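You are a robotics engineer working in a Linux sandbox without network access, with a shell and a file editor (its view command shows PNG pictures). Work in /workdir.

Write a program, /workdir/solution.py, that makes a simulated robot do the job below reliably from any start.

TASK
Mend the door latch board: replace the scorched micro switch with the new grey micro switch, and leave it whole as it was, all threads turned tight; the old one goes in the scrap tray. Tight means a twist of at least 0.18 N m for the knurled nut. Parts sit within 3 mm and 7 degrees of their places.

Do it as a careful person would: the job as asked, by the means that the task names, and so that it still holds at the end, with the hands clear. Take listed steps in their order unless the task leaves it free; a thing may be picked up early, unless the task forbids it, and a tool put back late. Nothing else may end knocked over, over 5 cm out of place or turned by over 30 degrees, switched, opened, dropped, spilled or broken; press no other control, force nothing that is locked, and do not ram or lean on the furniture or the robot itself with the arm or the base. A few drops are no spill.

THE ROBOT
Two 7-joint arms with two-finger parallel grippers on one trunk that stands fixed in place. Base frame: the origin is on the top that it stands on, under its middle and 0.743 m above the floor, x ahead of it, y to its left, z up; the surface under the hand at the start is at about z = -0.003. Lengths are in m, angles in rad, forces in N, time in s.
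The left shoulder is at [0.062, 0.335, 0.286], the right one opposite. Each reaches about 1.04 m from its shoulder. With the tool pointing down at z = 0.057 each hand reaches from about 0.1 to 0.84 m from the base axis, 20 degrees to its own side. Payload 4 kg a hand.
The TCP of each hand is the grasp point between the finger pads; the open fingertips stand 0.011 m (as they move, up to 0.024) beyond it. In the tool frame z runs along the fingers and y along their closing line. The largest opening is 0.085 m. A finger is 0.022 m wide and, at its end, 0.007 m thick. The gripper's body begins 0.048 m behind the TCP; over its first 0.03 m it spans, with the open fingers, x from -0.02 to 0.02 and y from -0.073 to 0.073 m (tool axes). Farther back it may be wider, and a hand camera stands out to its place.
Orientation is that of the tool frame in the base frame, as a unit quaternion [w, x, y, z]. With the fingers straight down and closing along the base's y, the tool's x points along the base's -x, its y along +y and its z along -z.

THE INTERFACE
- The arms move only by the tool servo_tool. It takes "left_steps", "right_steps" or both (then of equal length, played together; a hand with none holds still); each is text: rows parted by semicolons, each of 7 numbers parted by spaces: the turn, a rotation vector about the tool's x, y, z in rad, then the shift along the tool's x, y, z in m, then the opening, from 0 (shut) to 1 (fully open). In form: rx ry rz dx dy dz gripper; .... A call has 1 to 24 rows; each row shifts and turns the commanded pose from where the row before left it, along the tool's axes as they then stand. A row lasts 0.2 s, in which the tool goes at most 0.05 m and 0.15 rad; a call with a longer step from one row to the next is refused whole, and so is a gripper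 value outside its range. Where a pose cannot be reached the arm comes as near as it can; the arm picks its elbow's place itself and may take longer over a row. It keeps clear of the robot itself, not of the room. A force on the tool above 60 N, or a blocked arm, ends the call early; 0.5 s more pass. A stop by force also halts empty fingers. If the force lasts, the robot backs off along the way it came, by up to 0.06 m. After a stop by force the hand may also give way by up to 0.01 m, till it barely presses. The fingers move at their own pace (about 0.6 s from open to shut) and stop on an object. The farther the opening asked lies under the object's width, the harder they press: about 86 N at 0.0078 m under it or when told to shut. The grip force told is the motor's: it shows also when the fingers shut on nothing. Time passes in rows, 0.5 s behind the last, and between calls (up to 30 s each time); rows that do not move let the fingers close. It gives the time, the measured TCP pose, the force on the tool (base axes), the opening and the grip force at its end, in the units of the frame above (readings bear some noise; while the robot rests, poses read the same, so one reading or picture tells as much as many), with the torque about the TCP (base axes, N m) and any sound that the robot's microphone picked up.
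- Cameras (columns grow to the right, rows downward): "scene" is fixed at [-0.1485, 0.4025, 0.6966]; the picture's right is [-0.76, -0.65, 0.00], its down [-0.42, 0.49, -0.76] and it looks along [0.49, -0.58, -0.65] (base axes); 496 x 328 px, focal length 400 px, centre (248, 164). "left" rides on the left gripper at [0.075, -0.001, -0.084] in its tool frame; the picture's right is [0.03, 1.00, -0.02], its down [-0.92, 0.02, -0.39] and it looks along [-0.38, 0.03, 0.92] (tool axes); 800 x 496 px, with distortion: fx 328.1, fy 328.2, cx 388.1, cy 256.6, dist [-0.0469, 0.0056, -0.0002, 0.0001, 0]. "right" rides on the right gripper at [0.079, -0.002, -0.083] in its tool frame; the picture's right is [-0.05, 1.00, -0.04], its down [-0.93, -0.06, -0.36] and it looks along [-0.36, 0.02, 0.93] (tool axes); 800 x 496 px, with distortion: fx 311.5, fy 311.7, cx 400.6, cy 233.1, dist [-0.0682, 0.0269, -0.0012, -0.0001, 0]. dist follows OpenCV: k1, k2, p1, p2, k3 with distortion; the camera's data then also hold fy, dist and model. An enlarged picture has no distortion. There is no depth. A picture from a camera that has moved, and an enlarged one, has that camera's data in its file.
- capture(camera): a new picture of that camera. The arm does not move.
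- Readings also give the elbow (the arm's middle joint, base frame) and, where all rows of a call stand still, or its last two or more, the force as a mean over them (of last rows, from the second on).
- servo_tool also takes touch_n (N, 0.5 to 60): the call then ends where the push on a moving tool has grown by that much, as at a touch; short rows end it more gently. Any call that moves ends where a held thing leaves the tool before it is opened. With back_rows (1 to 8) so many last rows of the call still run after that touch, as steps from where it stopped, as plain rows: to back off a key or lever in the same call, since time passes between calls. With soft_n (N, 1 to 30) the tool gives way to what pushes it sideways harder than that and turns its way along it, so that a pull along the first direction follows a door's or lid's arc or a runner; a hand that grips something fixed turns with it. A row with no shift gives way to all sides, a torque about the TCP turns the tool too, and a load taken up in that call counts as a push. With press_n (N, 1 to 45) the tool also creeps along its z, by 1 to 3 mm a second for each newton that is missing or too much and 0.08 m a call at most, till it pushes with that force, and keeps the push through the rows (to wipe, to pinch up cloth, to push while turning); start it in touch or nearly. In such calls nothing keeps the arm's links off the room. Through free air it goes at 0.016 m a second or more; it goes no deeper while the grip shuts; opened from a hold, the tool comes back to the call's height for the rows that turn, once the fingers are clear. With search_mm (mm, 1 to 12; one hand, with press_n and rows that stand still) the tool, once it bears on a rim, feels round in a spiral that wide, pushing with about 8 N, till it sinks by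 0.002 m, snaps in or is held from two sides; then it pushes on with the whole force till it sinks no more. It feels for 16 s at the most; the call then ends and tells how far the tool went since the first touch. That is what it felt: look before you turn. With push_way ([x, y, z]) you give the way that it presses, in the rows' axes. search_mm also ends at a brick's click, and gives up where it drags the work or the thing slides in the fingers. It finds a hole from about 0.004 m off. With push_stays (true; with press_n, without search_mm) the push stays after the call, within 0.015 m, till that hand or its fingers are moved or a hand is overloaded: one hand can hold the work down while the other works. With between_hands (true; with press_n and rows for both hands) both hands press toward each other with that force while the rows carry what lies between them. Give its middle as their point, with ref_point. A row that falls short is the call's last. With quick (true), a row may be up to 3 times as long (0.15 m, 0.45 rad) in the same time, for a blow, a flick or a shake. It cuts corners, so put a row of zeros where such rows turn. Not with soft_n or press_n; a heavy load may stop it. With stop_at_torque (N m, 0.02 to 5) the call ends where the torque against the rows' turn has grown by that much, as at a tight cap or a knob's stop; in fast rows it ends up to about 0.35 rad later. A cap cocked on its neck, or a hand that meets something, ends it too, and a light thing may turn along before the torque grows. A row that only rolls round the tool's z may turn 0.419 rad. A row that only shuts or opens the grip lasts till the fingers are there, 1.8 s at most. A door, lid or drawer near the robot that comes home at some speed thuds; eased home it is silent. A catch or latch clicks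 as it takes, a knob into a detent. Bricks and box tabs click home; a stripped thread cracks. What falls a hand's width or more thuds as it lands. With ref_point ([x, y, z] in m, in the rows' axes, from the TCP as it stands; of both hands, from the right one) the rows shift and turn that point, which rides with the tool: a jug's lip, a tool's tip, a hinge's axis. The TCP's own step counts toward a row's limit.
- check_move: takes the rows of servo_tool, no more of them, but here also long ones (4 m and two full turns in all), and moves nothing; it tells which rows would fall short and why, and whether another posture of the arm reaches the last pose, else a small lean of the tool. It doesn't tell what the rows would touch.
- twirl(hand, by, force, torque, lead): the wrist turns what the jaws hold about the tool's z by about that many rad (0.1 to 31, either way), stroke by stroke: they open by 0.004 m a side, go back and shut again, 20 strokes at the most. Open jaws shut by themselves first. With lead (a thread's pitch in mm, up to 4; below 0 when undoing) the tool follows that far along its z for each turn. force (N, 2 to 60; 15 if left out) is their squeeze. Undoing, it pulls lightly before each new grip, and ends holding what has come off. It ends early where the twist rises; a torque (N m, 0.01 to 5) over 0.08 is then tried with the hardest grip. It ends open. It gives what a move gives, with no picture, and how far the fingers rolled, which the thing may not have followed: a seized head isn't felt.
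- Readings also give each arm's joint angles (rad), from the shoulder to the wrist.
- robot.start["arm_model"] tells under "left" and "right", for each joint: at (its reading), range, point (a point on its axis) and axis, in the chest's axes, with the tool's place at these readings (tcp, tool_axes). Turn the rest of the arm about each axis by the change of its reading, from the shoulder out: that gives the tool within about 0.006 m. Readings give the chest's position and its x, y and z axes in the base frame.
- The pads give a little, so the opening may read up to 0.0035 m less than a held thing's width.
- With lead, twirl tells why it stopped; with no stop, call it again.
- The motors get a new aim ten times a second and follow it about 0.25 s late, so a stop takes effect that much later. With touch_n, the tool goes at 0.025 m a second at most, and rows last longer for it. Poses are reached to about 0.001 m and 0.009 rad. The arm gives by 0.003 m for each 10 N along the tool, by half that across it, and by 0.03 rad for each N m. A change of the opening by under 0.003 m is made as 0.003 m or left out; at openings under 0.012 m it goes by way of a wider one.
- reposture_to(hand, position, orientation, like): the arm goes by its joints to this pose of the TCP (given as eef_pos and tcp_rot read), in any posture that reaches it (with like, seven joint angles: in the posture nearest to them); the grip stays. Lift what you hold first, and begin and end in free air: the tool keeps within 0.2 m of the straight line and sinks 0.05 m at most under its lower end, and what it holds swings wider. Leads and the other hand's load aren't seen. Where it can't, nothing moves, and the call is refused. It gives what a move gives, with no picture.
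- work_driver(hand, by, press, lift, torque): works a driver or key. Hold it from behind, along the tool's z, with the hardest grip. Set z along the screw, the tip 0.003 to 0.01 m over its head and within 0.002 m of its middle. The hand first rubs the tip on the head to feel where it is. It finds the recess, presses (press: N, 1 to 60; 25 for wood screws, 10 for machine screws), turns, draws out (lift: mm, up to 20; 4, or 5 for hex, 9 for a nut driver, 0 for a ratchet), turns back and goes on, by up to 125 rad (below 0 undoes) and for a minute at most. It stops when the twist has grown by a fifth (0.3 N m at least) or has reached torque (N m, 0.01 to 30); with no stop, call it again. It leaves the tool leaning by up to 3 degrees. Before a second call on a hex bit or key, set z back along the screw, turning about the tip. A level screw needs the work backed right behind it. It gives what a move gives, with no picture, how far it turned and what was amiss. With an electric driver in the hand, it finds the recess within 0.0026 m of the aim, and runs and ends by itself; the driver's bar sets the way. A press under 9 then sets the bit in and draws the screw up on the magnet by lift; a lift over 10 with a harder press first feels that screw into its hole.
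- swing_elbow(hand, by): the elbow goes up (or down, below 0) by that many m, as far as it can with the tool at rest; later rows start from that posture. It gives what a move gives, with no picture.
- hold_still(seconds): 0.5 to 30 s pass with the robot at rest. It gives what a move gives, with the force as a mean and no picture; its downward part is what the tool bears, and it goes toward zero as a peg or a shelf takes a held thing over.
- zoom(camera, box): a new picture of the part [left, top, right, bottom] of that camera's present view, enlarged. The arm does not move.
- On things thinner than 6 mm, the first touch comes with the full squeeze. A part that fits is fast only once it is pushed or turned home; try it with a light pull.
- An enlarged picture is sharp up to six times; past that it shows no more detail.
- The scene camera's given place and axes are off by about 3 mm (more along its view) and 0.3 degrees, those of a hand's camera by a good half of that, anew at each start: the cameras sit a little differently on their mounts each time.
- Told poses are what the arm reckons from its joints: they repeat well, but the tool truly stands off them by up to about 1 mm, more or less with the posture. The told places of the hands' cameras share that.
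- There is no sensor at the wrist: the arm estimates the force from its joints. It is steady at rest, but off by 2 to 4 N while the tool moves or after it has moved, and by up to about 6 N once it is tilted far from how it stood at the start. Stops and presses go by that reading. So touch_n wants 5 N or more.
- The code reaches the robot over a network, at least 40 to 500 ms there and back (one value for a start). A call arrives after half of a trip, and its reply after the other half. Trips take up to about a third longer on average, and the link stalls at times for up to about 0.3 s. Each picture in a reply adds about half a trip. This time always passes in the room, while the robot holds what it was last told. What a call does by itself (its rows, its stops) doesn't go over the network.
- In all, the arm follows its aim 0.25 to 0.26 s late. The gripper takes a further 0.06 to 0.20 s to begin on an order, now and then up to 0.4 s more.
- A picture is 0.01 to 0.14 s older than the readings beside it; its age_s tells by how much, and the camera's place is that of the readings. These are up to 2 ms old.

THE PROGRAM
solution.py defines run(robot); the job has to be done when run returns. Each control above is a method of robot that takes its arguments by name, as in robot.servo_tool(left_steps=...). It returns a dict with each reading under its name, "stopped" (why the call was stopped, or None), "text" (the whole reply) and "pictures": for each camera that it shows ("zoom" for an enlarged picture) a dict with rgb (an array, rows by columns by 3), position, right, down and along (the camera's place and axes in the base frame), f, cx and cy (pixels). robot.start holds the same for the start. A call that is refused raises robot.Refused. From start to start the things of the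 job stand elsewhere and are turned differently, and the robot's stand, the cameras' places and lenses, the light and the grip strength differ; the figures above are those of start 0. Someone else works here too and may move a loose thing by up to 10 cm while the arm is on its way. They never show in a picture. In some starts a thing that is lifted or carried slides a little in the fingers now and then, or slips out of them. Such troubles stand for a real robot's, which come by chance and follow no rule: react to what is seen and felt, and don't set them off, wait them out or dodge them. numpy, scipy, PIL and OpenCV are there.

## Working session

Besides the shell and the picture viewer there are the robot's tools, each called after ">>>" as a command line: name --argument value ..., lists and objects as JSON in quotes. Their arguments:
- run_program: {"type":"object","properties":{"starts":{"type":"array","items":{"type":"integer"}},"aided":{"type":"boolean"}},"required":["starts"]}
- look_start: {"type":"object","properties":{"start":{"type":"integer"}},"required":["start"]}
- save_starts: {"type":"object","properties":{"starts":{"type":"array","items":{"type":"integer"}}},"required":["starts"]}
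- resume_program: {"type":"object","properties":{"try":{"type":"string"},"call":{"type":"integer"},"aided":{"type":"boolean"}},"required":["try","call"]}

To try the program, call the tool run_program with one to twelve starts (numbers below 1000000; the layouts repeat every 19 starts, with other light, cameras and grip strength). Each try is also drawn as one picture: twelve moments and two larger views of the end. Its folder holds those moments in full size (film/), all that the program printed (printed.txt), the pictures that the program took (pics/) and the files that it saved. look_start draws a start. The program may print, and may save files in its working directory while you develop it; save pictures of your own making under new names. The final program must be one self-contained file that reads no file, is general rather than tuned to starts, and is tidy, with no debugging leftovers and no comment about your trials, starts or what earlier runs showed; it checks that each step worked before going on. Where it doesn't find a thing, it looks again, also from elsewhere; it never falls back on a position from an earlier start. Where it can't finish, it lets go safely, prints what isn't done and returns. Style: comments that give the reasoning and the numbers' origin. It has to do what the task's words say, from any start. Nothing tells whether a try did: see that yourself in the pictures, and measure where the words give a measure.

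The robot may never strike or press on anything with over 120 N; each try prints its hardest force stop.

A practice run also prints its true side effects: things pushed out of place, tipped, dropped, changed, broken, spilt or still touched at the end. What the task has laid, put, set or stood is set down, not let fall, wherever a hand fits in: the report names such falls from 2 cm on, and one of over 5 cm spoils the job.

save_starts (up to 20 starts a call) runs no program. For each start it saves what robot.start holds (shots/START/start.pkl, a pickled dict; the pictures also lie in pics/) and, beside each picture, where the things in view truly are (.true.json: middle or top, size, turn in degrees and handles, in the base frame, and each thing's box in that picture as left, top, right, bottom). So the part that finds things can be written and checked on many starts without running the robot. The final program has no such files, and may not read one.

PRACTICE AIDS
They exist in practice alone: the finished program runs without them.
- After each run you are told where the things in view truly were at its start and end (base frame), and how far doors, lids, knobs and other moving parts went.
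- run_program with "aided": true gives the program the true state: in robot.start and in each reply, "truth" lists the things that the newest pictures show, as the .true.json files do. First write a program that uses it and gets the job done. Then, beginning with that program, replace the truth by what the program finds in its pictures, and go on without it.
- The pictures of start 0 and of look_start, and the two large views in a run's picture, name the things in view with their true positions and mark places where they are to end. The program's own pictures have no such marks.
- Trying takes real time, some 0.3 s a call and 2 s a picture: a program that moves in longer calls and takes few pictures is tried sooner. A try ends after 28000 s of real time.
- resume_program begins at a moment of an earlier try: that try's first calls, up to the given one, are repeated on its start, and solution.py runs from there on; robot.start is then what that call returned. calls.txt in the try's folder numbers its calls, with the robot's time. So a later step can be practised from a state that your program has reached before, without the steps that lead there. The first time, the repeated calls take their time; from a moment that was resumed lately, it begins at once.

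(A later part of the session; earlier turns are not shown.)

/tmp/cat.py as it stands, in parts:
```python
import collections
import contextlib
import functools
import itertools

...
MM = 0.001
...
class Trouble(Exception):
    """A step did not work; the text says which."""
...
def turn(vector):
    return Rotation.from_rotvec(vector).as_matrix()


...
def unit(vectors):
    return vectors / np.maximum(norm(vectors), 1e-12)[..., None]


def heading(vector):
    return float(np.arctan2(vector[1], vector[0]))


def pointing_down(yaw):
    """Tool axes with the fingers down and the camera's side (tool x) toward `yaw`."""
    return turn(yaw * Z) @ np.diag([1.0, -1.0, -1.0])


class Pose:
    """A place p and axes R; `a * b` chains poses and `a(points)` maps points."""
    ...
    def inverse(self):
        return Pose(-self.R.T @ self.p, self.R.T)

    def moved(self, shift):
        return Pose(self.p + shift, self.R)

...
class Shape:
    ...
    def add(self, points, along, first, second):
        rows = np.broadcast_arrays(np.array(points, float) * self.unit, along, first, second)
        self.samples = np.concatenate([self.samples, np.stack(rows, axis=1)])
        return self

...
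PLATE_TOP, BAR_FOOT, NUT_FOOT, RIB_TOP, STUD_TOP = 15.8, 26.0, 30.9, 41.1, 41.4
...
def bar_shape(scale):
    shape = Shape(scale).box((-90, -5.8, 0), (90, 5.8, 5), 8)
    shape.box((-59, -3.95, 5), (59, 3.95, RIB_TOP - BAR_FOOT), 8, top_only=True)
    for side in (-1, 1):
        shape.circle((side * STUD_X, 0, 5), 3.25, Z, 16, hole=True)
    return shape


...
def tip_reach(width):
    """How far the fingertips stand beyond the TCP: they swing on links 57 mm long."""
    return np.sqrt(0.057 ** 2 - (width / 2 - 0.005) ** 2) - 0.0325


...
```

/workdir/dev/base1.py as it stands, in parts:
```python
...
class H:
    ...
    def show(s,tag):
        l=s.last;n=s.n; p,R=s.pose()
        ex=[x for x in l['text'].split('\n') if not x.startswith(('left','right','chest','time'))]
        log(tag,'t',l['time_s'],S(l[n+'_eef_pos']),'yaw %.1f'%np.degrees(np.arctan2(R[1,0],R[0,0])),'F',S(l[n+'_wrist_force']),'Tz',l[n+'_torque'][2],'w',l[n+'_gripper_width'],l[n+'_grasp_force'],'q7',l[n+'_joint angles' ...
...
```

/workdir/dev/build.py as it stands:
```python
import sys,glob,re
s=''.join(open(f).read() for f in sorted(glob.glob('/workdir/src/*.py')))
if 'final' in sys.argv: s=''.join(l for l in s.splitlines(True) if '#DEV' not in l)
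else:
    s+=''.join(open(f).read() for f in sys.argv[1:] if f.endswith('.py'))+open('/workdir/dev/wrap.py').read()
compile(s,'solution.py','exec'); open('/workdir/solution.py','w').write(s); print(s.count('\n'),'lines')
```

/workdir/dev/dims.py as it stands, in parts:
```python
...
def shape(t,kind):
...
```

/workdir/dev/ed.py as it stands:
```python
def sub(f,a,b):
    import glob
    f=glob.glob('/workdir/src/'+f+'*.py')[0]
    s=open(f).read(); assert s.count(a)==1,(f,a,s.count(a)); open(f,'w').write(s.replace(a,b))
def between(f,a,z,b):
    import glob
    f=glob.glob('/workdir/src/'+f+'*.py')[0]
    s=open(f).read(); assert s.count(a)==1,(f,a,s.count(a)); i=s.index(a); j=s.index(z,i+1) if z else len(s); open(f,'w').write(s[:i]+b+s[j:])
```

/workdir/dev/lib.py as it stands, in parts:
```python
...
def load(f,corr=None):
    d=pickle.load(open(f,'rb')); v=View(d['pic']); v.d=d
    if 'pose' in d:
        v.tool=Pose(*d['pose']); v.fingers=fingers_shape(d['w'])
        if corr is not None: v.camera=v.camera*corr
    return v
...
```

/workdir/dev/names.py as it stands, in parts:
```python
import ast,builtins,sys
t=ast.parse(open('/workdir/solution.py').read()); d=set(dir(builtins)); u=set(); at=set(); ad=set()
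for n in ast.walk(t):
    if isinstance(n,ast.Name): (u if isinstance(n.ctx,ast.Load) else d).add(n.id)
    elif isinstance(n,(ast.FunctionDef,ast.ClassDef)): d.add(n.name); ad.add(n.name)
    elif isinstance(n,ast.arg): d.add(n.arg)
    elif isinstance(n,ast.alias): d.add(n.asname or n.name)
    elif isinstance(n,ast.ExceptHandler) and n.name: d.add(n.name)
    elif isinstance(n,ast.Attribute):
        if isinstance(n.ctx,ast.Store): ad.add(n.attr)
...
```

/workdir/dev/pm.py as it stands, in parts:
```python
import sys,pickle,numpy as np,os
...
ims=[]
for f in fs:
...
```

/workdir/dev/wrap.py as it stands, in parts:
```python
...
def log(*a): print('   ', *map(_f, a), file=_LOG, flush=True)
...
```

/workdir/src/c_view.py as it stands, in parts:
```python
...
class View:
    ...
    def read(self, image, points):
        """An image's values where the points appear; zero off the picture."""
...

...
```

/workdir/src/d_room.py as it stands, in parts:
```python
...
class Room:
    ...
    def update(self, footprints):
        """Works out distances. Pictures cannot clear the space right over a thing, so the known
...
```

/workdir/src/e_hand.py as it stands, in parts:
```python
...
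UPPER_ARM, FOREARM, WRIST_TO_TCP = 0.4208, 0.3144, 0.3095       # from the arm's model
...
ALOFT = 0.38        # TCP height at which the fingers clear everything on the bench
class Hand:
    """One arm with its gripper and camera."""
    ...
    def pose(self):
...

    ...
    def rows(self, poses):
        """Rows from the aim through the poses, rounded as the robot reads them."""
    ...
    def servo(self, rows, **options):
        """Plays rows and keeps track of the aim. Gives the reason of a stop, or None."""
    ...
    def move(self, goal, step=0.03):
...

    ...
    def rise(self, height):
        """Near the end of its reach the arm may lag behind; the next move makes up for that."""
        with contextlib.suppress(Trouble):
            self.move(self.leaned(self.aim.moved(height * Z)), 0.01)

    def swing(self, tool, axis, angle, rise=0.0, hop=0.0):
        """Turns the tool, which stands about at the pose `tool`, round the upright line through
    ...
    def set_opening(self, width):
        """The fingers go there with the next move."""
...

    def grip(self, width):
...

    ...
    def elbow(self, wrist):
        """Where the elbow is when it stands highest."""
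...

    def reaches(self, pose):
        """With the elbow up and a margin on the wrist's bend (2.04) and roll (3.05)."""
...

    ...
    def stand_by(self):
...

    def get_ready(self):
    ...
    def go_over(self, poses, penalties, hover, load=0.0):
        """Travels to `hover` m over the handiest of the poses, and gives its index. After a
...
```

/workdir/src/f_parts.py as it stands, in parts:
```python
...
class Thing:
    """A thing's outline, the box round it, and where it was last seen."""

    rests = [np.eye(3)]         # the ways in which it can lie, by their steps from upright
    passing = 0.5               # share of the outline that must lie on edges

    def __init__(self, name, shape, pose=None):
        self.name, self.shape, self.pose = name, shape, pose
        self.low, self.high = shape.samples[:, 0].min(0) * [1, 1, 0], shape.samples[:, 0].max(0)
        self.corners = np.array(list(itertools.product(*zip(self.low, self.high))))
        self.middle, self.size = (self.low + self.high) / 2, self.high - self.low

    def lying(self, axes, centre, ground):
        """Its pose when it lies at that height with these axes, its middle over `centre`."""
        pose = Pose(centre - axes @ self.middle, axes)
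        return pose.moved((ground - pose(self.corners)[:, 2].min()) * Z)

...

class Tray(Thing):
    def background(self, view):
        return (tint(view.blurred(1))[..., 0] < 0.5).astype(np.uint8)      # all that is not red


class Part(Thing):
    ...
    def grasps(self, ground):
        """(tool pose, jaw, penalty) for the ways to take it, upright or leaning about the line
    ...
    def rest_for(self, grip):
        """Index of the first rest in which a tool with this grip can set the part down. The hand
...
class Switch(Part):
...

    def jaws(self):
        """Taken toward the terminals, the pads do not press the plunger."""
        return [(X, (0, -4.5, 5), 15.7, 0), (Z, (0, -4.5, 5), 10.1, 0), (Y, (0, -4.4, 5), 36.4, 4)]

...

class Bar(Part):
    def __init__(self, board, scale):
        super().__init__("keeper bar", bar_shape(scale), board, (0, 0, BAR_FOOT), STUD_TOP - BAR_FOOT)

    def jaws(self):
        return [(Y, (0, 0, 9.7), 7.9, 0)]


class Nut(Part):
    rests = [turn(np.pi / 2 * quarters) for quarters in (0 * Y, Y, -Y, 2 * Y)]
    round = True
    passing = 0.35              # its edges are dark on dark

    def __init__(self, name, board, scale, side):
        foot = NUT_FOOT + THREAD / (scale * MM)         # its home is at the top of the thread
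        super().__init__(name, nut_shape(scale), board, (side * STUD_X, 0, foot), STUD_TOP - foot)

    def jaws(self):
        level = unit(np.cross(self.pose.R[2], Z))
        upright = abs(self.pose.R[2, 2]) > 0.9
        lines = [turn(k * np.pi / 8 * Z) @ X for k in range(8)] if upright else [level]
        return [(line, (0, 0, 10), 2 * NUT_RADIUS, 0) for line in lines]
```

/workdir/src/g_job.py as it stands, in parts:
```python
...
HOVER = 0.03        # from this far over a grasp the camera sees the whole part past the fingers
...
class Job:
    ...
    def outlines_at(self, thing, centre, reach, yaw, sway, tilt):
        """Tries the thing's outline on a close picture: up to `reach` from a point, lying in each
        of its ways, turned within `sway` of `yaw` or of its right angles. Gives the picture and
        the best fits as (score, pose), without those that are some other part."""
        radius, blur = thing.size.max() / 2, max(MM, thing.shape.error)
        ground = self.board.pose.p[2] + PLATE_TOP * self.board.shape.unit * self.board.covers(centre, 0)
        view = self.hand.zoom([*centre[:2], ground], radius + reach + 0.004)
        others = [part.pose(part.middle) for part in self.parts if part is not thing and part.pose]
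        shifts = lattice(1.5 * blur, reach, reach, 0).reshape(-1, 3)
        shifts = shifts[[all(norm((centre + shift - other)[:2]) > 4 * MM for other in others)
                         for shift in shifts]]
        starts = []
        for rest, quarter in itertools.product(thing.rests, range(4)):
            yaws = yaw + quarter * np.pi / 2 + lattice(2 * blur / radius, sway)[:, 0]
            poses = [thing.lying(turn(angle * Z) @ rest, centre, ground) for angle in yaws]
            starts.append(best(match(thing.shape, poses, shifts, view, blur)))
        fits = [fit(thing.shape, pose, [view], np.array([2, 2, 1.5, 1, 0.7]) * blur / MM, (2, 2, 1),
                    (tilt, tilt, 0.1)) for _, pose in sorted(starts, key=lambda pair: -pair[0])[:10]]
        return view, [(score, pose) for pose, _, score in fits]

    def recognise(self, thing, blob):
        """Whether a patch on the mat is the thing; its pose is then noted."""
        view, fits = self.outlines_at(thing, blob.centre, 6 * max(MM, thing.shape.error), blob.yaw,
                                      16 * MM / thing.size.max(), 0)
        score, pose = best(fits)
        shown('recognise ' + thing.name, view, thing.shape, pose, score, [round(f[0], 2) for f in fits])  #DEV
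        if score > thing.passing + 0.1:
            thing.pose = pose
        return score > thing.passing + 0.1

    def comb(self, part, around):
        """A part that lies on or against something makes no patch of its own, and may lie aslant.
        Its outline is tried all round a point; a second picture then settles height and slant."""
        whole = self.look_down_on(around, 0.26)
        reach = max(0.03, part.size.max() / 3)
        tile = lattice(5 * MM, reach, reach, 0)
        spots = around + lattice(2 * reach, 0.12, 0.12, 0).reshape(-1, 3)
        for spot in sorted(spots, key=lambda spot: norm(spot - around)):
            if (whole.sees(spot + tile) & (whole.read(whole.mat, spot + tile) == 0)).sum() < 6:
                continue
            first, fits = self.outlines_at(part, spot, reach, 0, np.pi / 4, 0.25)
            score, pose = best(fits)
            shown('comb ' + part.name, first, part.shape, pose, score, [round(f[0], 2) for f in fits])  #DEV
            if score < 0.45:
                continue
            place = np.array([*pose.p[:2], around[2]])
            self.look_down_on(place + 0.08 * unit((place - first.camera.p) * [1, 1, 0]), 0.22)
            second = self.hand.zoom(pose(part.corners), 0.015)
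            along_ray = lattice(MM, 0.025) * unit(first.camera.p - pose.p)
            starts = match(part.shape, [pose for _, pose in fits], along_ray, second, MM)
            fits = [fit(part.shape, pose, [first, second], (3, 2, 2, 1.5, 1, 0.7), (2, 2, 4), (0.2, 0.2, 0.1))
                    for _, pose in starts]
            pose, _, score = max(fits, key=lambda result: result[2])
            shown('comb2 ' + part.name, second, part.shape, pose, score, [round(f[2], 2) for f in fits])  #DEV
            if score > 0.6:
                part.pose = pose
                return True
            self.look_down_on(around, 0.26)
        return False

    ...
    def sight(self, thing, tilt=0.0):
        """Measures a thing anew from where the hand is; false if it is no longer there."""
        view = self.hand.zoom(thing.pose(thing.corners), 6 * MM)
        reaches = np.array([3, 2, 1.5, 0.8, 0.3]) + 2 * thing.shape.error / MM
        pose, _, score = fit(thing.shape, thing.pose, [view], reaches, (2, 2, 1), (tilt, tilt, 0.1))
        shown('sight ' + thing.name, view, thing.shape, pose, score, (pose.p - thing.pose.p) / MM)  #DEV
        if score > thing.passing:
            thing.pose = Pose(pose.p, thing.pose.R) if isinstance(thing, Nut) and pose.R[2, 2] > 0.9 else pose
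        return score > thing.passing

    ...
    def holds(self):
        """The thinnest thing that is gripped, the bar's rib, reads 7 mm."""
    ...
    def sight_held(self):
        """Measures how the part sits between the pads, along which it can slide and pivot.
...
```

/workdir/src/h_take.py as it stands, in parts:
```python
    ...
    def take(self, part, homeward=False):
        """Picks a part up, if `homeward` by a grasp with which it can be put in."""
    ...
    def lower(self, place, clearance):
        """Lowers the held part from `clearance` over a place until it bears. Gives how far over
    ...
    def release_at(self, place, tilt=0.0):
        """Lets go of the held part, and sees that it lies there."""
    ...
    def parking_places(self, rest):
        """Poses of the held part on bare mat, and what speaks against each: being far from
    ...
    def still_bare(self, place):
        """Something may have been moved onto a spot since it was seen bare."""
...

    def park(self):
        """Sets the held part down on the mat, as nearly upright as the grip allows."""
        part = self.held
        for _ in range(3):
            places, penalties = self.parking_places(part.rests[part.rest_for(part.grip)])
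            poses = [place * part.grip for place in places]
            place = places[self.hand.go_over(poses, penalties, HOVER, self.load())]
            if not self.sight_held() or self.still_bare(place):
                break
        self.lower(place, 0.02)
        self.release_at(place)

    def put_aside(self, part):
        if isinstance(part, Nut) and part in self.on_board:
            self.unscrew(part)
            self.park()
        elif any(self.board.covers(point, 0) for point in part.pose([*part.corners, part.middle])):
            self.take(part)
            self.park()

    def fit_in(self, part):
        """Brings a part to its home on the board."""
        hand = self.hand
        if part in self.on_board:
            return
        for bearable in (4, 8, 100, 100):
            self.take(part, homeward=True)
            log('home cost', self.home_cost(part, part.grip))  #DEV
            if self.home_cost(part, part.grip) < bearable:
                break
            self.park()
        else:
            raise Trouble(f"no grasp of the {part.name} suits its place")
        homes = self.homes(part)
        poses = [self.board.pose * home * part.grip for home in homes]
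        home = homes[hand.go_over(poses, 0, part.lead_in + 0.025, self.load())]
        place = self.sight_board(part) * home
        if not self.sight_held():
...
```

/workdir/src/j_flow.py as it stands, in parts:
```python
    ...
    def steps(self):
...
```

```bash
cd /workdir && grep -n "SETBACK\|go_over\|held\|sight\|recogn\|comb\|home cost\|left the tool" runs/020_start101/log.txt | sed -n '1,200p' | awk 'NR>38' | cut -c1-200 | head -90
```

```text
348:    go_over 19 36 cost 38.3 gap [-0.029 0.014] route gap [-0.029 0.01] top 0.38 [0.624 -1.702 0.052 -1.699 0.389 -0.05]
352:    sight new switch score 0.93 [-0.016 -0.295 -0.003] [-0.84 -0.45 0.81] ERR [0.2 0.7 -0.4] yaw 75.3/75.0 tilt 0.0/0
358:    held new switch score 0.94 [-0.016 -0.295 0.026] [-0.07 -0.08 0.08] [-0 0 -0] ERR [0.1 0.2 -0.5] yaw 75.6/75.0 tilt 0.1/0
359:    home cost inf
360:    go_over 126 300 cost 0.6734 gap [0.033 0.028] route gap [-0.029 0.009] top 0.302 [0.437 -1.488 0.052 -0.686 0.249 0.303]
363:    held new switch score 0.88 [0.105 -0.102 0.026] [-0.03 0.1 0.01] [-0.01 -0.01 -0] ERR [0.5 0.7 0.1] yaw 146.0/145.0 tilt 1.0/0
371:    sight new switch score 0.98 [0.104 -0.102 -0.003] [-0.31 -0.09 1.31] ERR [0.2 0.7 -0] yaw 145.1/145.0 tilt 0.0/0
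372:    go_over 12 36 cost 0.1213 gap [0.035 0.049] route gap [0.057 0.039] top 0.102 [0.431 -1.477 0.053 0.868 0 -0]
374:    sight new switch score 0.94 [0.104 -0.102 -0.003] [0.02 0.2 0.06] ERR [0.2 0.9 0] yaw 144.8/145.0 tilt 0.0/0
380:    held new switch score 0.85 [0.105 -0.101 0.026] [-0.16 0.04 -0.01] [-0 -0 0] ERR [-0.3 1.3 -0.4] yaw 144.9/145.0 tilt 0.1/0
381:    home cost 0
382:    go_over 0 1 cost 0.08101 gap [0.035 0.122] route gap [0.035 0.057] top 0.102 [0.473 -1.316 0.068 1.242 0.005 -0]
383:393 t598 servo l 10 0.00  [108.6 -101.8 102.1] F [0.9 -1.3 -2] Tz -0.06 w 0.0 58.6 q3,7 [0.01 -0.88] el [0.09 0.11 0.64] ['stopped in row 3 (left hand): the held thing left the tool; the commanded
384:    SETBACK Trouble('stopped in row 3 (left hand): the held thing left the tool; the commanded pose is now the measured one') attempt><lambda>>fit_in>go_over>follow
388:    go_over 75 135 cost 0.1539 gap [0.155 0.037] route gap [0.103 0.037] top 0.2027 [0.378 -1.526 0.203 0.574 0.081 -0.126]
390:    recognise new switch score 0.99 [0.114 -0.105 -0.003] [0.99 0.46 0.63 0.23 0.37 0.31 0.22 0.28 0.19 0.3] ERR [0.8 1.5 -0.4] yaw 143.4/144.0 tilt 0.0/0
391:    go_over 12 36 cost 0.1424 gap [0.029 0.057] route gap [0.051 0.037] top 0.2026 [0.436 -1.456 0.053 0.816 0 -0]
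393:    sight new switch score 0.92 [0.113 -0.106 -0.003] [-0.63 -0.62 0.27] ERR [0.2 0.9 -0.2] yaw 143.5/144.0 tilt 0.0/0
399:    held new switch score 0.85 [0.113 -0.106 0.026] [-0.15 0.02 0.27] [-0 -0 0] ERR [0.3 0.1 -0.4] yaw 143.7/144.0 tilt 0.2/0
400:    home cost 0
401:    go_over 0 1 cost 0.5303 gap [0.035 0.123] route gap [0.035 0.066] top 0.102 [0.474 -1.315 0.068 1.241 0 0.002]
404:    held new switch score 0.98 [0.185 -0.128 0.042] [-0.08 -0.01 0.06] [-0 0 -0] ERR [-0.6 0.5 -0.1] yaw 175.9/176.0 tilt 0.5/0
411:    sight new switch score 0.89 [0.183 -0.129 0.012] [0.58 0.48 0.57] ERR [-0.2 0.5 -0.7] yaw 175.8/176.0 tilt 0.2/0
412:    go_over 75 135 cost 0.005516 gap [0.061 0.082] route gap [0.035 0.082] top 0.1227 [0.415 -1.374 0.123 0.567 0.081 -0.127]
414:    sight switch score 0.88 [0.187 -0.084 0.011] [-0.39 -0.2 0.44] ERR [-0.3 1.4 -1] yaw 175.9/176.0 tilt 0.5/0
415:    sight switch score 0.97 [0.18 -0.173 0.011] [-0.32 -0.16 -0.02] ERR [0 1 -1.5] yaw 175.6/176.0 tilt 0.6/0
416:    sight new switch score 0.99 [0.183 -0.128 0.012] [0.53 0.42 0.03] ERR [0.3 0.9 -0.7] yaw 175.9/176.0 tilt 0.3/0
417:    go_over 3 18 cost 0.01833 gap [0.037 0.116] route gap [0.059 0.082] top 0.1228 [0.332 -1.066 0.057 0.467 0 -0]
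419:    sight keeper bar score 0.87 [0.22 0.04 -0.004] [-0.03 -0.05 0.07] ERR [-0.5 0.8 -0.7] yaw -34.3/-34.0 tilt 0.0/0
425:    held keeper bar score 0.87 [0.221 0.039 0.034] [-0.4 0.15 -0.13] [-0 -0 -0] ERR [-0 0.3 -1.3] yaw -34.0/-34.0 tilt 0.0/0
426:    home cost 0
427:    go_over 0 1 cost 0.05769 gap [0.035 0.087] route gap [0.035 0.087] top 0.102 [0.475 -1.307 0.091 -0.343 0 -0.001]
430:    held keeper bar score 0.82 [0.184 -0.128 0.06] [-0.23 -0.18 0.1] [0 -0 0] ERR [-0 0.9 -1.7] yaw -94.2/-94.0 tilt 0.4/0
437:    sight keeper bar score 0.89 [0.184 -0.13 0.021] [0.57 -0.14 -0.27] ERR [0.2 1.5 -1.3] yaw -94.2/-94.0 tilt 0.7/0
438:    go_over 66 144 cost 0.1102 gap [0.049 0.031] route gap [0.04 0.038] top 0.102 [0.355 -1.401 0.057 0.933 0 -0]
440:    sight first nut score 0.81 [0.12 -0.02 -0.004] [0.02 0.04 0.12] ERR [-0.6 1.2 -0.3] yaw 175.7/-38.0 tilt 0.0/0
446:    held first nut score 0.95 [0.121 -0.019 0.023] [-0.56 -0.08 0.03] [-0 -0 0] ERR [-0.3 1.6 -1.1] yaw 153.2/-38.0 tilt 0.2/0
447:    home cost 0
448:    go_over 10 16 cost 0.008271 gap [0.035 0.103] route gap [0.035 0.038] top 0.102 [0.404 -1.244 0.09 0.384 0.001 0]
451:    held first nut score 0.96 [0.19 -0.052 0.06] [-0.01 0.05 0.03] [-0 0 -0] ERR [-0.2 0.9 -0.7] yaw 130.8/-60.0 tilt 0.2/0
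460:    sight first nut score 0.88 [0.189 -0.053 0.029] [0.54 -0.06 -1.22] ERR [0.1 1.2 -0.1] yaw 130.7/-58.0 tilt 0.0/0
461:    go_over 0 18 cost 12.9 gap [0.008 0.079] route gap [0.031 0.079] top 0.102 [0.531 -1.421 0.054 1.591 -0.589 -0.012]
463:    sight second nut score 0.69 [0.116 -0.199 0.007] [-2.2 -0.38 0.61] ERR [-1.2 0.8 -0.7] yaw -170.2/-80.0 tilt 90.0/90
469:    held second nut score 0.87 [0.116 -0.199 0.035] [-0.53 -0.09 -0.44] [0 0 0] ERR [-2.1 0.6 -0.9] yaw -152.4/-80.0 tilt 89.8/90
470:    home cost inf
471:    go_over 271 300 cost 11.88 gap [-0.005 0.068] route gap [0.022 0.06] top 0.102 [0.503 -1.542 0.047 -1.152 -0.892 -0.397]
474:    held second nut score 0.95 [0.06 -0.181 0.026] [0.32 0.02 -0.28] [0 0.01 0] ERR [-0.9 -0.6 -0.9] yaw 26.0/80.0 tilt 0.5/0
482:    sight second nut score 0.92 [0.058 -0.18 -0.004] [-1.68 0.12 0.44] ERR [-0.3 -0.4 -0.1] yaw 25.7/90.0 tilt 0.0/0
484:    go_over 84 144 cost 0.05412 gap [0.055 0.033] route gap [0.032 0.033] top 0.102 [0.511 -1.576 0.057 -1.117 0 -0]
486:    sight second nut score 0.79 [0.058 -0.18 -0.004] [0.49 0.29 0.08] ERR [0.1 -0.1 -0] yaw 25.7/90.0 tilt 0.0/0
492:    held second nut score 0.92 [0.059 -0.18 0.024] [-0.42 -0.1 0.12] [-0 -0 -0] ERR [-0 0.6 -0.5] yaw 25.6/90.0 tilt 0.2/0
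493:    home cost 0
494:    go_over 8 16 cost 0.02681 gap [0.035 0.037] route gap [0.035 0.029] top 0.102 [0.549 -1.355 0.09 -0.291 0.001 -0.003]
495:496 t735 servo l 18 0.00  [107.6 -117 102.6] F [0.1 0.1 0.9] Tz -0.01 w 0.0 60.4 q3,7 [0.65 1] el [-0.01 0.09 0.62] ['stopped in row 11 (left hand): the held thing left the tool; the commanded pos
496:    SETBACK Trouble('stopped in row 11 (left hand): the held thing left the tool; the commanded pose is now the measured one') attempt><lambda>>fit_in>go_over>follow
500:    go_over 60 135 cost 0.2082 gap [0.148 0.046] route gap [0.104 0.046] top 0.2027 [0.382 -1.451 0.203 -0.013 -0.002 -0.15]
502:    recognise second nut score 0.84 [0.091 -0.167 0.007] [0.83 0.84 0.62 0.61 0.33 0.3 0.24 0.26 0.28 0.28] ERR [0.8 1.2 -1.2] yaw 65.0/155.0 tilt 90.0/90
503:    go_over 12 18 cost 25.72 gap [0.034 0.06] route gap [0.055 0.046] top 0.2026 [0.506 -1.518 0.058 2.652 0 -0]
506:    sight second nut score 0.72 [0.09 -0.168 0.007] [-1.41 -0.67 0.02] ERR [-0.7 0.5 -1.1] yaw 64.8/155.0 tilt 90.0/90
512:    held second nut score 0.88 [0.089 -0.169 0.034] [-1.21 -0.14 -0.37] [0 0.03 0] ERR [-0.6 -0.4 -1.9] yaw 68.0/155.0 tilt 92.1/90
513:    home cost inf
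514:    go_over 126 300 cost 0.7444 gap [0.038 0.041] route gap [0.06 0.041] top 0.102 [0.53 -1.532 0.058 2.504 -0.021 -0.029]
516:    held second nut score 0.86 [0.085 -0.193 0.036] [0.04 0.03 -0.02] [0 0 0] ERR [-1.5 -0.4 -1.7] yaw 107.5/140.0 tilt 90.2/88
524:    sight second nut score 0.72 [0.085 -0.194 0.007] [0.35 0.53 -0.24] ERR [-1.1 0 -1] yaw -123.9/146.0 tilt 90.0/90
525:    go_over 12 18 cost 15.45 gap [0.039 0.033] route gap [0.055 0.033] top 0.05812 [0.532 -1.534 0.058 2.513 0 -0]
527:    sight second nut score 0.71 [0.085 -0.194 0.007] [-0.31 -0.2 -0.21] ERR [-1.4 -0.2 -1.2] yaw -124.0/146.0 tilt 90.0/90
533:    held second nut score 0.85 [0.084 -0.194 0.034] [-0.53 -0.12 -0.07] [0 0.03 0] ERR [-1 0.1 -1.4] yaw 57.3/146.0 tilt 92.1/90
534:    home cost inf
535:    go_over 93 300 cost 0.7827 gap [0.057 0.049] route gap [0.064 0.033] top 0.102 [0.471 -1.53 0.059 1.455 -0.036 0.004]
537:    held second nut score 0.87 [0.088 -0.14 0.037] [-0.05 -0.02 -0.02] [0 0.01 0] ERR [-1.4 1.3 -2.1] yaw 16.2/80.0 tilt 90.3/88
545:    sight second nut score 0.75 [0.088 -0.14 0.007] [0.32 0.57 0.16] ERR [-0.6 1.4 -0.6] yaw 175.8/86.0 tilt 90.0/90
546:    go_over 0 18 cost 14.31 gap [0.013 0.018] route gap [0.03 0.024] top 0.102 [0.469 -1.557 0.055 -1.659 0.587 -0.052]
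549:    sight second nut score 0.90 [0.089 -0.141 0.008] [1.17 -0.76 0.32] ERR [0.6 0.6 -0.3] yaw 175.9/86.0 tilt 90.0/90
555:    held second nut score 0.93 [0.089 -0.141 0.036] [-0.93 -0.08 0.15] [0 -0 0] ERR [0.5 0.6 -0.4] yaw -162.8/85.0 tilt 90.1/90
556:    home cost inf
557:    go_over 271 300 cost 12.06 gap [-0.006 0.069] route gap [0.021 0.033] top 0.102 [0.503 -1.541 0.048 -1.153 -0.897 -0.398]
559:    held second nut score 0.97 [0.06 -0.18 0.026] [-0.03 -0 0.15] [0 0.01 0] ERR [-1.1 -0.2 -0.9] yaw 26.1/44.0 tilt 0.5/1
567:    sight second nut score 0.95 [0.058 -0.18 -0.004] [-2.1 1.37 0.34] ERR [-0.1 0.4 -0.2] yaw 25.7/47.0 tilt 0.0/0
569:    go_over 12 144 cost 0.2411 gap [0.051 0.032] route gap [0.033 0.046] top 0.102 [0.51 -1.575 0.057 -2.689 0 -0]
572:    sight second nut score 0.85 [0.058 -0.179 -0.004] [-0.16 0.12 -0.18] ERR [-0.3 0.6 -0.4] yaw 25.7/47.0 tilt 0.0/0
578:    held second nut score 0.96 [0.057 -0.18 0.024] [-0.93 -0.08 -0.08] [0 -0 0] ERR [-0.6 -0.1 -1.3] yaw -64.4/47.0 tilt 0.3/0
579:    home cost 0
580:    go_over 3 16 cost 0.146 gap [0.035 0.057] route gap [0.035 0.033] top 0.102 [0.547 -1.354 0.09 -2.255 -0.006 0.005]
583:    held second nut score 0.92 [0.178 -0.204 0.06] [-0.07 -0.03 0.1] [0 0 0] ERR [0.6 -0.4 -1.4] yaw -26.5/85.0 tilt 0.1/0
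590:    sight second nut score 0.92 [0.178 -0.206 0.029] [-0.54 0.21 -1.69] ERR [-0.4 0.2 -0.2] yaw -26.7/84.0 tilt 0.0/0
591:    go_over 1 56 cost -4.092 gap [0.035 0.074] route gap [0.035 0.055] top 0.102 [0.549 -1.355 0.08 1.8 0 -0]
801:    go_over 0 7 cost -7.402 gap [0.035 0.088] route gap [0.028 0.064] top 0.102 [0.404 -1.246 0.08 0 0 -0]
886:    go_over 45 135 cost 0.005776 gap [0.072 0.098] route gap [0.042 0.098] top 0.1496 [0.23 -0.56 0.15 -0.658 -0.092 -0.119]
888:    sight scrap tray score 1.00 [0.276 0.143 -0.009] [2.04 -0.99 -2.22] ERR [1.7 0.7 -6.2] yaw 72.8/-107.0 tilt 0.0/0
889:    sight scorched switch score 0.94 [0.28 0.143 0.001] [0.83 -0.42 0.86] ERR [0.3 0.6 -0.7] yaw 163.0/163.0 tilt 0.0/0
```

```bash
cd /workdir && python3 - <<'E'
exec(open('/workdir/dev/ed.py').read())
sub('f_','''    passing = 0.5               # share of the outline that must lie on edges
''','''    passing = 0.5               # share of the outline that must lie on edges
    play = 0.0                  # how far its size may be off
''')
sub('f_','''    def lying(self, axes''','''    def seen_at(self, pose):
        self.pose = pose

    def lying(self, axes''')
sub('f_','''class Tray(Thing):
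''','''class Tray(Thing):
    play = 0.05

''')
between('f_','''class Bar(Part):''','''class Nut(Part)''','''class Bar(Part):
    rests = [turn(angle * X) for angle in (0, 1.75, -1.75, np.pi)]      # on its side it leans on its rib

    def __init__(self, board, scale):
        super().__init__("keeper bar", bar_shape(scale), board, (0, 0, BAR_FOOT), STUD_TOP - BAR_FOOT)

    def seen_at(self, pose):
        """Its ends look alike; it is taken to have turned the lesser way."""
        self.pose = pose * Pose(R=turn(np.pi * Z * (pose.R[:, 0] @ self.pose.R[:, 0] < 0)))

    def jaws(self):
        uppermost = ((0, 0, 9.7), 7.9) if self.pose.R[2, 2] > 0 else ((0, 0, 2.5), 11.6)
        return [(Y, *uppermost, 0), (Z, (0, 0, 7.5), 15.1, 0)]


''')
sub('f_','''    def jaws(self):
        level =''','''    def seen_at(self, pose):
        """How far it is turned about its own axis does not show."""
        self.pose = Pose(pose.p, turn(heading(self.pose.R[:, 0]) * Z)) if pose.R[2, 2] > 0.995 else pose

    def jaws(self):
        level =''')
sub('g_',"            thing.pose = Pose(pose.p, thing.pose.R) if isinstance(thing, Nut) and pose.R[2, 2] > 0.9 else pose\n","            thing.seen_at(pose)\n")
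sub('g_',"""        if score > thing.passing + 0.1:
            thing.pose = pose
""","""        if score > thing.passing + 0.1:
            thing.seen_at(pose)
""")
sub('g_',"                part.pose = pose\n                return True","                part.seen_at(pose)\n                return True")
sub('g_',"[view], reaches, (2, 2, 1), (tilt, tilt, 0.1))","[view], reaches, (2, 2, 1), (tilt, tilt, 0.1), thing.play)")
sub('g_',"(tilt, tilt, 0.1)) for _, pose in sorted","(tilt, tilt, 0.1), thing.play) for _, pose in sorted")
between('h_','''    def park(self):''','''    def put_aside''','''    def righting_costs(self, places):
        """How awkward it is to take the held part up from each place by a grasp that rights it."""
        part = copy.copy(self.held)
        part.pose = places[0]
        grips = [part.pose.inverse() * pose for pose, _, _ in part.grasps(self.board.pose.p[2])]
        grips = [grip for grip in grips if part.rest_for(grip) < part.rest_for(part.grip)]
        costs = [self.hand.costs([place * grip for place in places]) for grip in grips]
        return np.min(costs, axis=0, initial=20) if costs else 0

    def park(self):
        """Sets the held part down on the mat, as nearly upright as the grip allows."""
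        part = self.held
        for _ in range(3):
            places, penalties = self.parking_places(part.rests[part.rest_for(part.grip)])
            poses = [place * part.grip for place in places]
            penalties = np.add(penalties, self.righting_costs(places))
            place = places[self.hand.go_over(poses, penalties, HOVER, self.load())]
            if not self.sight_held() or self.still_bare(place):
                break
        self.lower(place, 0.02)
        self.release_at(place)

    def roll_over(self, bar):
        """A fallen bar is too narrow to be righted on the bench. So, high over it, the idle hand
        takes the held bar by the end that points away from the camera and rolls it upright."""
        hand, idle, size = self.hand, self.idle, bar.shape.unit
        side = np.sign(bar.grip.R[0, 0])
        along, across = side * X, unit(bar.grip.R[:, 1] * [0, -1, -1])
        end_grip = Pose(2.5 * size * Z - (65 * size + tip_reach(0.008)) * along,
                        np.column_stack([np.cross(across, along), across, along]))
        meeting = Pose([0.33, -0.04, ALOFT + 0.03], pointing_down(-np.pi / 2) @ turn(-Y))
        angle = (np.pi - heading(end_grip.R[2]) + ROLL_FROM) % (2 * np.pi) - ROLL_FROM
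        hand.go_over([(meeting * end_grip.inverse() * bar.grip).moved(0.12 * Y)], 0, 0, self.load())
        try:
            idle.get_ready()
            idle.set_opening(0.04)
            idle.move(meeting)
            self.sight_held()
            for back in (0.05, 0):
                hand.move(meeting * Pose(back * Z) * end_grip.inverse() * bar.grip, 0.01)
            idle.grip(0)
            if idle.width < 2 * MM:
                raise Trouble("the other hand missed the keeper bar")
            hand.grip(0.03)
            hand.move(hand.aim * Pose(-HOVER * Z))
            idle.servo([[0, 0, angle / 12, 0, 0, 0]] * 12)
            bar.grip = Pose((6.7 * size + tip_reach(0.008)) * Z, pointing_down(heading(along)))
            hand.move(idle.pose * end_grip.inverse() * bar.grip, 0.01)
            hand.grip(0)
        finally:
            idle.grip(0.04)
            idle.move(idle.aim * Pose(-0.05 * Z))
            hand.move(hand.aim.moved(0.12 * Y))
            idle.stand_by()
        self.sight_held()

''')
sub('h_','''            self.take(part, homeward=True)
''','''            self.take(part, homeward=True)
            if part is self.bar and part.grip.R[2, 2] > -0.3:
                self.roll_over(part)
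''')
sub('a_','import contextlib\n','import contextlib\nimport copy\n')
E
cat > dev/t4.py <<'E'
exec(open('/workdir/dev/lib.py').read())
class R: start=pickle.load(open('shots/0/start.pkl','rb'))
h=Hand(R,'right')
meeting = Pose([0.33, -0.04, ALOFT + 0.03], pointing_down(-np.pi / 2) @ turn(-Y)); print(meeting.R)
for a in np.arange(-4,5)*np.pi/4:
    p=meeting*Pose(R=turn(a*Z)); w=p(-WRIST_TO_TCP*Z); f=unit(w-h.elbow(w))@p.R; print(round(a,2),h.reaches(p),round(heading(f),2),np.arccos(f[2]).round(2))
E
python3 dev/t4.py
```

```text
[[ 0.     -1.     -0.    ]
 [-0.5403 -0.      0.8415]
 [-0.8415  0.     -0.5403]]
-3.14 True 1.88 1.26
-2.36 True 1.1 1.26
-1.57 True 0.31 1.26
-0.79 True -0.47 1.26
0.0 True -1.26 1.26
0.79 True -2.04 1.26
1.57 False -2.83 1.26
2.36 True 2.67 1.26
3.14 True 1.88 1.26
```

```bash
cd /workdir && python3 - <<'E'
exec(open('/workdir/dev/ed.py').read())
sub('h_','''        meeting = Pose([0.33, -0.04, ALOFT + 0.03], pointing_down(-np.pi / 2) @ turn(-Y))
        angle = (np.pi - heading(end_grip.R[2]) + ROLL_FROM) % (2 * np.pi) - ROLL_FROM
''','''        # From this pose the idle wrist can roll from -3.9 to 2 rad.
        meeting = Pose([0.33, -0.04, ALOFT + 0.03], pointing_down(-np.pi / 2) @ turn(-Y) @ turn(-0.3 * Z))
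        angle = (np.pi - heading(end_grip.R[2]) + 3.9) % (2 * np.pi) - 3.9
''')
sub('h_','''            idle.move(idle.aim * Pose(-0.05 * Z))
            hand.move(hand.aim.moved(0.12 * Y))
''','''            with contextlib.suppress(Trouble):
                idle.move(idle.aim * Pose(-0.05 * Z))
                hand.move(hand.aim.moved(0.12 * Y))
''')
E
cat > dev/x_drop.py <<'E'


# ---- dev only: simulated slips
_J = {}; _init = Job.__init__
def _init2(self, robot):
    _init(self, robot); _J.update(job=self, rng=np.random.default_rng(int(robot.start['pictures']['left']['f'] * 1000)), n=0)
Job.__init__ = _init2
_follow = Hand.follow
_P = {'keeper': 0.7, 'first': 0.3, 'second': 0.3, 'scorched': 0.5, 'new': 0.5, 'switch': 0}
def _follow2(self, poses):
    job, rng = _J['job'], _J['rng']
    if self is job.hand and job.holds() and len(poses) > 5 and _J['n'] < 5 and rng.random() < _P[job.held.name.split()[0]] and traceback.extract_stack()[-2].name == 'go_over' and poses[-1].p[2] < 0.3:
        _J['n'] += 1; _P[job.held.name.split()[0]] *= 0.4
        k = int(rng.integers(2, min(len(poses) - 1, 20))); rows = self.rows(poses[:k + 2]); t = list(self.steps(rows[:k]).values())[0]
        self.set_opening(self.width + 0.02); t += '; ' + list(self.steps(rows[k:]).values())[0]
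        self.reply = self.robot.servo_tool(left_steps=t); self.aim = self.pose; self.grip(0)
        log('DROPPED', job.held.name, self.pose.p)
        raise Trouble('drop ' + job.held.name)
    _follow(self, poses)
Hand.follow = _follow2
Job.tighten = lambda self, nut: None
E
python3 dev/build.py dev/x_drop.py && python3 dev/names.py
```

```text
1844 lines
undefined set() attrs set() unused {'__mul__', 'n', '_', '__call__', '__getattr__'}
```

>>> run_program --starts '[95,96,97,99]' --aided true

```text
start 95: the program ran to its end; ended at 757 s after 405 calls; force stops 0; side effects: none; picture: runs/021_start95/film.png
truly, at the start (base frame, m): cam lever middle [0.246, -0.081, 0.017], turned -88.0 degrees; cam lever middle [0.249, -0.169, 0.017], turned -88.0 degrees; red micro switch middle [0.204, -0.071, 0.017], turned -178.0 degrees; grey micro switch middle [0.119, -0.171, 0.002], turned -8.0 degrees; blue micro switch middle [0.207, -0.16, 0.017], turned -178.0 degrees; keeper bar middle [0.21, -0.115, 0.029], turned -88.0 degrees; knurled nut middle [0.207, -0.038, 0.033], turned -88.0 degrees; knurled nut middle [0.213, -0.191, 0.034], turned 6.0 degrees; scorched micro switch middle [0.206, -0.116, 0.017], turned -178.0 degrees; latch leaflet middle [0.505, -0.094, 0.14], turned -95.0 degrees; switch carton middle [0.514, 0.298, 0.031], turned -118.0 degrees; vinegar bottle middle [0.387, 0.355, 0.134], turned -50.0 degrees; scrap tray middle [0.264, 0.134, 0.01], turned -97.0 degrees
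truly, at the end (base frame, m): cam lever middle [0.246, -0.081, 0.017], turned -88.0 degrees; cam lever middle [0.249, -0.169, 0.017], turned -88.0 degrees; red micro switch middle [0.204, -0.071, 0.017], turned -178.0 degrees; grey micro switch middle [0.206, -0.116, 0.017], turned -178.0 degrees; blue micro switch middle [0.208, -0.16, 0.017], turned -178.0 degrees; keeper bar middle [0.21, -0.115, 0.029], turned -88.0 degrees; knurled nut middle [0.207, -0.038, 0.037], turned 115.0 degrees; scorched micro switch middle [0.265, 0.134, 0.005], turned 173.0 degrees; latch scrap top [0.264, 0.134, 0.001], turned -97.0 degrees; vinegar bottle middle [0.387, 0.355, 0.134], turned -50.0 degrees; switch carton middle [0.514, 0.298, 0.031], turned -118.0 degrees; scrap tray middle [0.264, 0.134, 0.01], turned -97.0 degrees
Setback: drop keeper bar
Setback: drop new switch
Setback: drop first nut
The board is mended.

start 96: the program ran to its end; ended at 720 s after 455 calls; force stops 0; side effects: none; picture: runs/021_start96/film.png
truly, at the start (base frame, m): cam lever middle [0.264, -0.131, 0.017], turned -86.0 degrees; cam lever middle [0.269, -0.219, 0.017], turned -86.0 degrees; red micro switch middle [0.222, -0.122, 0.016], turned -176.0 degrees; grey micro switch middle [0.127, -0.244, 0.001], turned 37.0 degrees; blue micro switch middle [0.227, -0.212, 0.016], turned -176.0 degrees; keeper bar middle [0.228, -0.166, 0.029], turned -86.0 degrees; knurled nut middle [0.224, -0.089, 0.033], turned -86.0 degrees; knurled nut middle [0.233, -0.243, 0.033], turned -86.0 degrees; scorched micro switch middle [0.224, -0.167, 0.016], turned -176.0 degrees; latch scrap top [0.289, 0.103, 0.0], turned -85.0 degrees; vinegar bottle middle [0.528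, 0.131, 0.133], turned 111.0 degrees; latch leaflet middle [0.468, -0.263, 0.134], turned -97.0 degrees; scrap tray middle [0.289, 0.103, 0.01], turned -85.0 degrees; latte mug middle [0.25, -0.643, 0.064], turned 143.0 degrees; switch carton middle [0.543, 0.265, 0.03], turned -24.0 degrees; pepper mill middle [0.313, 0.343, 0.086], turned 120.0 degrees
truly, at the end (base frame, m): cam lever middle [0.264, -0.131, 0.017], turned -86.0 degrees; cam lever middle [0.269, -0.219, 0.017], turned -86.0 degrees; red micro switch middle [0.222, -0.122, 0.016], turned -176.0 degrees; grey micro switch middle [0.225, -0.167, 0.016], turned -176.0 degrees; blue micro switch middle [0.227, -0.212, 0.016], turned -176.0 degrees; keeper bar middle [0.228, -0.166, 0.029], turned -86.0 degrees; knurled nut middle [0.224, -0.089, 0.038], turned -50.0 degrees; knurled nut middle [0.233, -0.243, 0.038], turned 11.0 degrees; scorched micro switch middle [0.294, 0.103, 0.005], turned -174.0 degrees; latch scrap top [0.289, 0.103, 0.0], turned -85.0 degrees; vinegar bottle middle [0.528, 0.131, 0.133], turned 111.0 degrees; pepper mill middle [0.313, 0.343, 0.086], turned 120.0 degrees; scrap tray middle [0.289, 0.103, 0.01], turned -85.0 degrees; switch carton middle [0.543, 0.265, 0.03], turned -24.0 degrees
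Setback: drop keeper bar
Setback: drop new switch
The board is mended.

start 97: the program ran to its end; ended at 666 s after 356 calls; force stops 0; side effects: latch scorched was dropped, not set down; picture: runs/021_start97/film.png
truly, at the start (base frame, m): cam lever middle [0.241, -0.104, 0.022], turned -49.0 degrees; cam lever middle [0.302, -0.175, 0.022], turned -49.0 degrees; red micro switch middle [0.199, -0.123, 0.021], turned -139.0 degrees; grey micro switch middle [0.237, 0.016, 0.005], turned 111.0 degrees; blue micro switch middle [0.262, -0.196, 0.021], turned -139.0 degrees; keeper bar middle [0.233, -0.156, 0.034], turned -49.0 degrees; knurled nut middle [0.18, -0.094, 0.04], turned 89.0 degrees; knurled nut middle [0.286, -0.218, 0.039], turned 128.0 degrees; scorched micro switch middle [0.23, -0.16, 0.021], turned -139.0 degrees; latch scrap top [0.113, 0.088, 0.004], turned -41.0 degrees; travel mug middle [0.517, -0.343, 0.088], turned -105.0 degrees; cordless drill middle [0.335, -0.425, 0.111], turned -74.0 degrees; latch leaflet middle [0.509, -0.024, 0.128], turned -38.0 degrees; bleach bottle middle [0.752, -0.304, 0.133], turned 164.0 degrees
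truly, at the end (base frame, m): cam lever middle [0.241, -0.104, 0.022], turned -49.0 degrees; cam lever middle [0.302, -0.175, 0.022], turned -49.0 degrees; red micro switch middle [0.199, -0.123, 0.021], turned -139.0 degrees; grey micro switch middle [0.237, 0.016, 0.005], turned 111.0 degrees; blue micro switch middle [0.262, -0.196, 0.021], turned -139.0 degrees; keeper bar middle [0.37, -0.196, 0.008], turned -74.0 degrees; knurled nut middle [0.121, -0.14, 0.008], turned -173.0 degrees; knurled nut middle [0.221, -0.26, 0.008], turned -137.0 degrees; scorched micro switch middle [0.151, 0.094, 0.013], turned 167.0 degrees; latch scrap top [0.113, 0.088, 0.004], turned -41.0 degrees; scrap tray middle [0.113, 0.088, 0.013], turned -41.0 degrees; switch carton middle [0.24, 0.376, 0.037], turned -57.0 degrees; latch leaflet middle [0.509, -0.024, 0.128], turned -38.0 degrees
Setback: drop keeper bar
Setback: drop scorched switch
Setback: drop scorched switch
Setback: the fingers met something over the scorched switch
Setback: the fingers met something over the scorched switch
Setback: the fingers met something over the scorched switch
Not done: put the scorched switch in the tray; put in the new switch; see that all switches sit in their seats; put back the keeper bar; put on the first nut; put on the second nut; tighten the second nut; tighten the first nut; see that the old switch lies in the tray; take the hand away

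start 99: the simulator could not run this start; take another
```

```bash
cd /workdir && for r in 95 96 97; do echo == $r; grep "DROPPED\|recogn\|comb\|servo r\|SETB" runs/021_start$r/log.txt | sed -n '4,$p' | grep -v "'drop" | sed 's/\[[0-9. ]\{30,\}\]//' | cut -c1-150; done; ls runs/021_start97 | tail -12; python3 dev/pm.py 3 500 $(ls runs/021_start97/o*scorched*.jpg | tail -6)
```

```text
== 95
    DROPPED keeper bar [0.111 -0.137 0.102]
    recognise keeper bar score 0.94 [0.146 -0.146 0.003]  ERR [-0 0.2 -0.1] yaw -102.1/-102.0 tilt 100.3/100
    recognise new switch score 0.98 [0.112 -0.163 -0.002]  ERR [0.4 0.3 1] yaw 8.0/8.0 tilt 0.0/0
    DROPPED new switch [0.183 -0.13 0.103]
    recognise new switch score 0.85 [0.073 -0.143 -0.003]  ERR [0.2 0.7 -0.4] yaw 163.9/164.0 tilt 0.0/0
316 t610 servo r 17 0.47  [330.2 -39.5 410] F [-1.7 -1 1.7] Tz -0.37 w 0.0396 0.0 q3,7 [0.25 -0.96] el [0.05 -0.34 0.71] 
320 t617 servo r 2 0.00  [330.5 -39.8 410] F [1.8 -0.3 1.5] Tz -0.07 w 0.0048 66.1 q3,7 [0.25 -0.96] el [0.05 -0.34 0.71] 
323 t624 servo r 12 0.00  [329.8 -39.8 410] F [-2.9 -1.4 2.9] Tz -0.49 w 0.0048 65.1 q3,7 [0.21 -2.53] el [0.05 -0.34 0.71] 
326 t628 servo r 2 0.47  [329.8 -39.7 410.2] F [-1.4 -0.3 3.7] Tz -0.27 w 0.04 0.0 q3,7 [0.21 -2.53] el [0.05 -0.34 0.71] 
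327 t630 servo r 3 0.47  [329.9 -82.5 437.4] F [-0.3 -1.3 2.1] Tz -0.14 w 0.04 0.1 q3,7 [0.28 -2.55] el [0.03 -0.34 0.71] 
    DROPPED first nut [0.184 -0.027 0.102]
    recognise first nut score 0.86 [0.106 -0.131 -0.003]  ERR [-0.1 0.5 0.4] yaw 79.8/50.0 tilt 0.0/0
== 96
    DROPPED keeper bar [0.113 -0.154 0.102]
    recognise keeper bar score 0.85 [0.153 -0.157 0.002]  ERR [-0 -0.3 -0.3] yaw 96.4/-84.0 tilt 100.3/100
    DROPPED new switch [0.168 -0.214 0.102]
    recognise new switch score 0.97 [0.122 -0.158 0.006]  ERR [0.1 -0.5 -0.3] yaw 54.2/-126.0 tilt 180.0/180
    recognise new switch score 0.97 [0.013 -0.141 -0.004]  ERR [-0.2 -0.5 -0.2] yaw -31.2/-31.0 tilt 0.0/0
384 t617 servo r 17 0.47  [330.3 -39.7 409.3] F [0.4 0.4 0] Tz 0.13 w 0.0394 0.0 q3,7 [0.23 -0.96] el [0.05 -0.34 0.71] 
388 t623 servo r 2 0.00  [330.4 -40 409.2] F [1.5 2.6 -0.4] Tz -0.04 w 0.0065 38.1 q3,7 [0.23 -0.96] el [0.05 -0.34 0.71] 
391 t629 servo r 12 0.00  [330.2 -40.3 409.6] F [-0.4 1.1 -0.2] Tz -0.15 w 0.0048 36.2 q3,7 [0.19 -2.53] el [0.05 -0.34 0.71] 
394 t633 servo r 2 0.47  [330.1 -39.9 409.7] F [-0.9 1.6 -0.6] Tz -0.17 w 0.0401 0.1 q3,7 [0.19 -2.53] el [0.05 -0.34 0.71] 
395 t634 servo r 3 0.47  [330.1 -81.9 436.7] F [-1.2 1.7 -1.9] Tz -0.14 w 0.0401 0.1 q3,7 [0.26 -2.55] el [0.04 -0.34 0.71] 
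== 97
    DROPPED keeper bar [0.4 -0.199 0.102]
    recognise keeper bar score 0.92 [0.372 -0.199 0.015]  ERR [1.6 -3.1 -0.8] yaw -74.6/-74.0 tilt 180.0/0
    DROPPED scorched switch [0.121 0.062 0.111]
    comb scorched switch score 0.42 [0.092 0.051 0.008]  ERR [3.7 -34.2 -1.4] yaw -27.2/-13.0 tilt 80.7/90
    comb scorched switch score 0.92 [0.082 0.075 0.011]  ERR [-0.7 -0 -2] yaw 81.8/-13.0 tilt 90.5/90
    comb2 scorched switch score 0.94 [0.082 0.075 0.013]  ERR [-0.4 -0.1 0.3] yaw 79.6/-13.0 tilt 90.3/90
    DROPPED scorched switch [0.115 0.087 0.114]
    comb scorched switch score 0.47 [0.091 0.051 0.01]  ERR [-65.7 -42 -3.2] yaw 131.2/167.0 tilt 82.9/90
    comb2 scorched switch score 0.41 [0.091 0.052 0.017]  ERR [-65.6 -40.8 4] yaw 143.4/167.0 tilt 83.2/90
    comb scorched switch score 0.36 [0.057 0.076 0.014]  ERR [-95.7 -20.3 5.6] yaw 73.0/167.0 tilt 85.8/90
    comb scorched switch score 0.49 [0.1 0.03 0.01]  ERR [-43.6 -61.5 -4.1] yaw -169.9/167.0 tilt 99.2/90
    comb2 scorched switch score 0.36 [0.098 0.047 0.006]  ERR [-58.2 -45.2 -9.7] yaw -40.0/167.0 tilt 107.1/90
    comb scorched switch score 0.40 [0.078 0.141 0.01]  ERR [-71.2 42.2 -3.8] yaw 97.3/167.0 tilt 103.4/90
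    comb scorched switch score 0.93 [0.156 0.096 0.01]  ERR [0.3 0 -3.9] yaw -114.5/167.0 tilt 89.7/90
    comb2 scorched switch score 0.81 [0.156 0.096 0.011]  ERR [0.1 0.1 -3.4] yaw -96.3/167.0 tilt 90.2/90
    SETBACK Trouble('the fingers met something over the scorched switch') attempt>scrap_scorched>scrap>take
    comb scorched switch score 1.00 [0.156 0.097 0.011]  ERR [0.7 -0.2 -3.7] yaw -111.8/167.0 tilt 89.5/90
    comb2 scorched switch score 0.77 [0.153 0.087 0.011]  ERR [0.2 0 -0.7] yaw 85.0/167.0 tilt 90.0/90
    SETBACK Trouble('the fingers met something over the scorched switch') attempt>scrap_scorched>scrap>take
    comb scorched switch score 1.00 [0.157 0.097 0.01]  ERR [0.2 0.1 -4.1] yaw -89.3/167.0 tilt 90.5/90
    comb2 scorched switch score 0.85 [0.154 0.087 0.011]  ERR [-0.2 0.1 -0.8] yaw -159.3/167.0 tilt 89.4/90
    SETBACK Trouble('the fingers met something over the scorched switch') attempt>scrap_scorched>scrap>take
o307_comb2_scorched_switch.jpg
o311_sight_scorched_switch.jpg
o323_comb_scorched_switch.jpg
o327_comb2_scorched_switch.jpg
o332_sight_scorched_switch.jpg
o344_comb_scorched_switch.jpg
o348_comb2_scorched_switch.jpg
o351_sight_scorched_switch.jpg
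pics
printed.txt
solution.py
views.pkl
```

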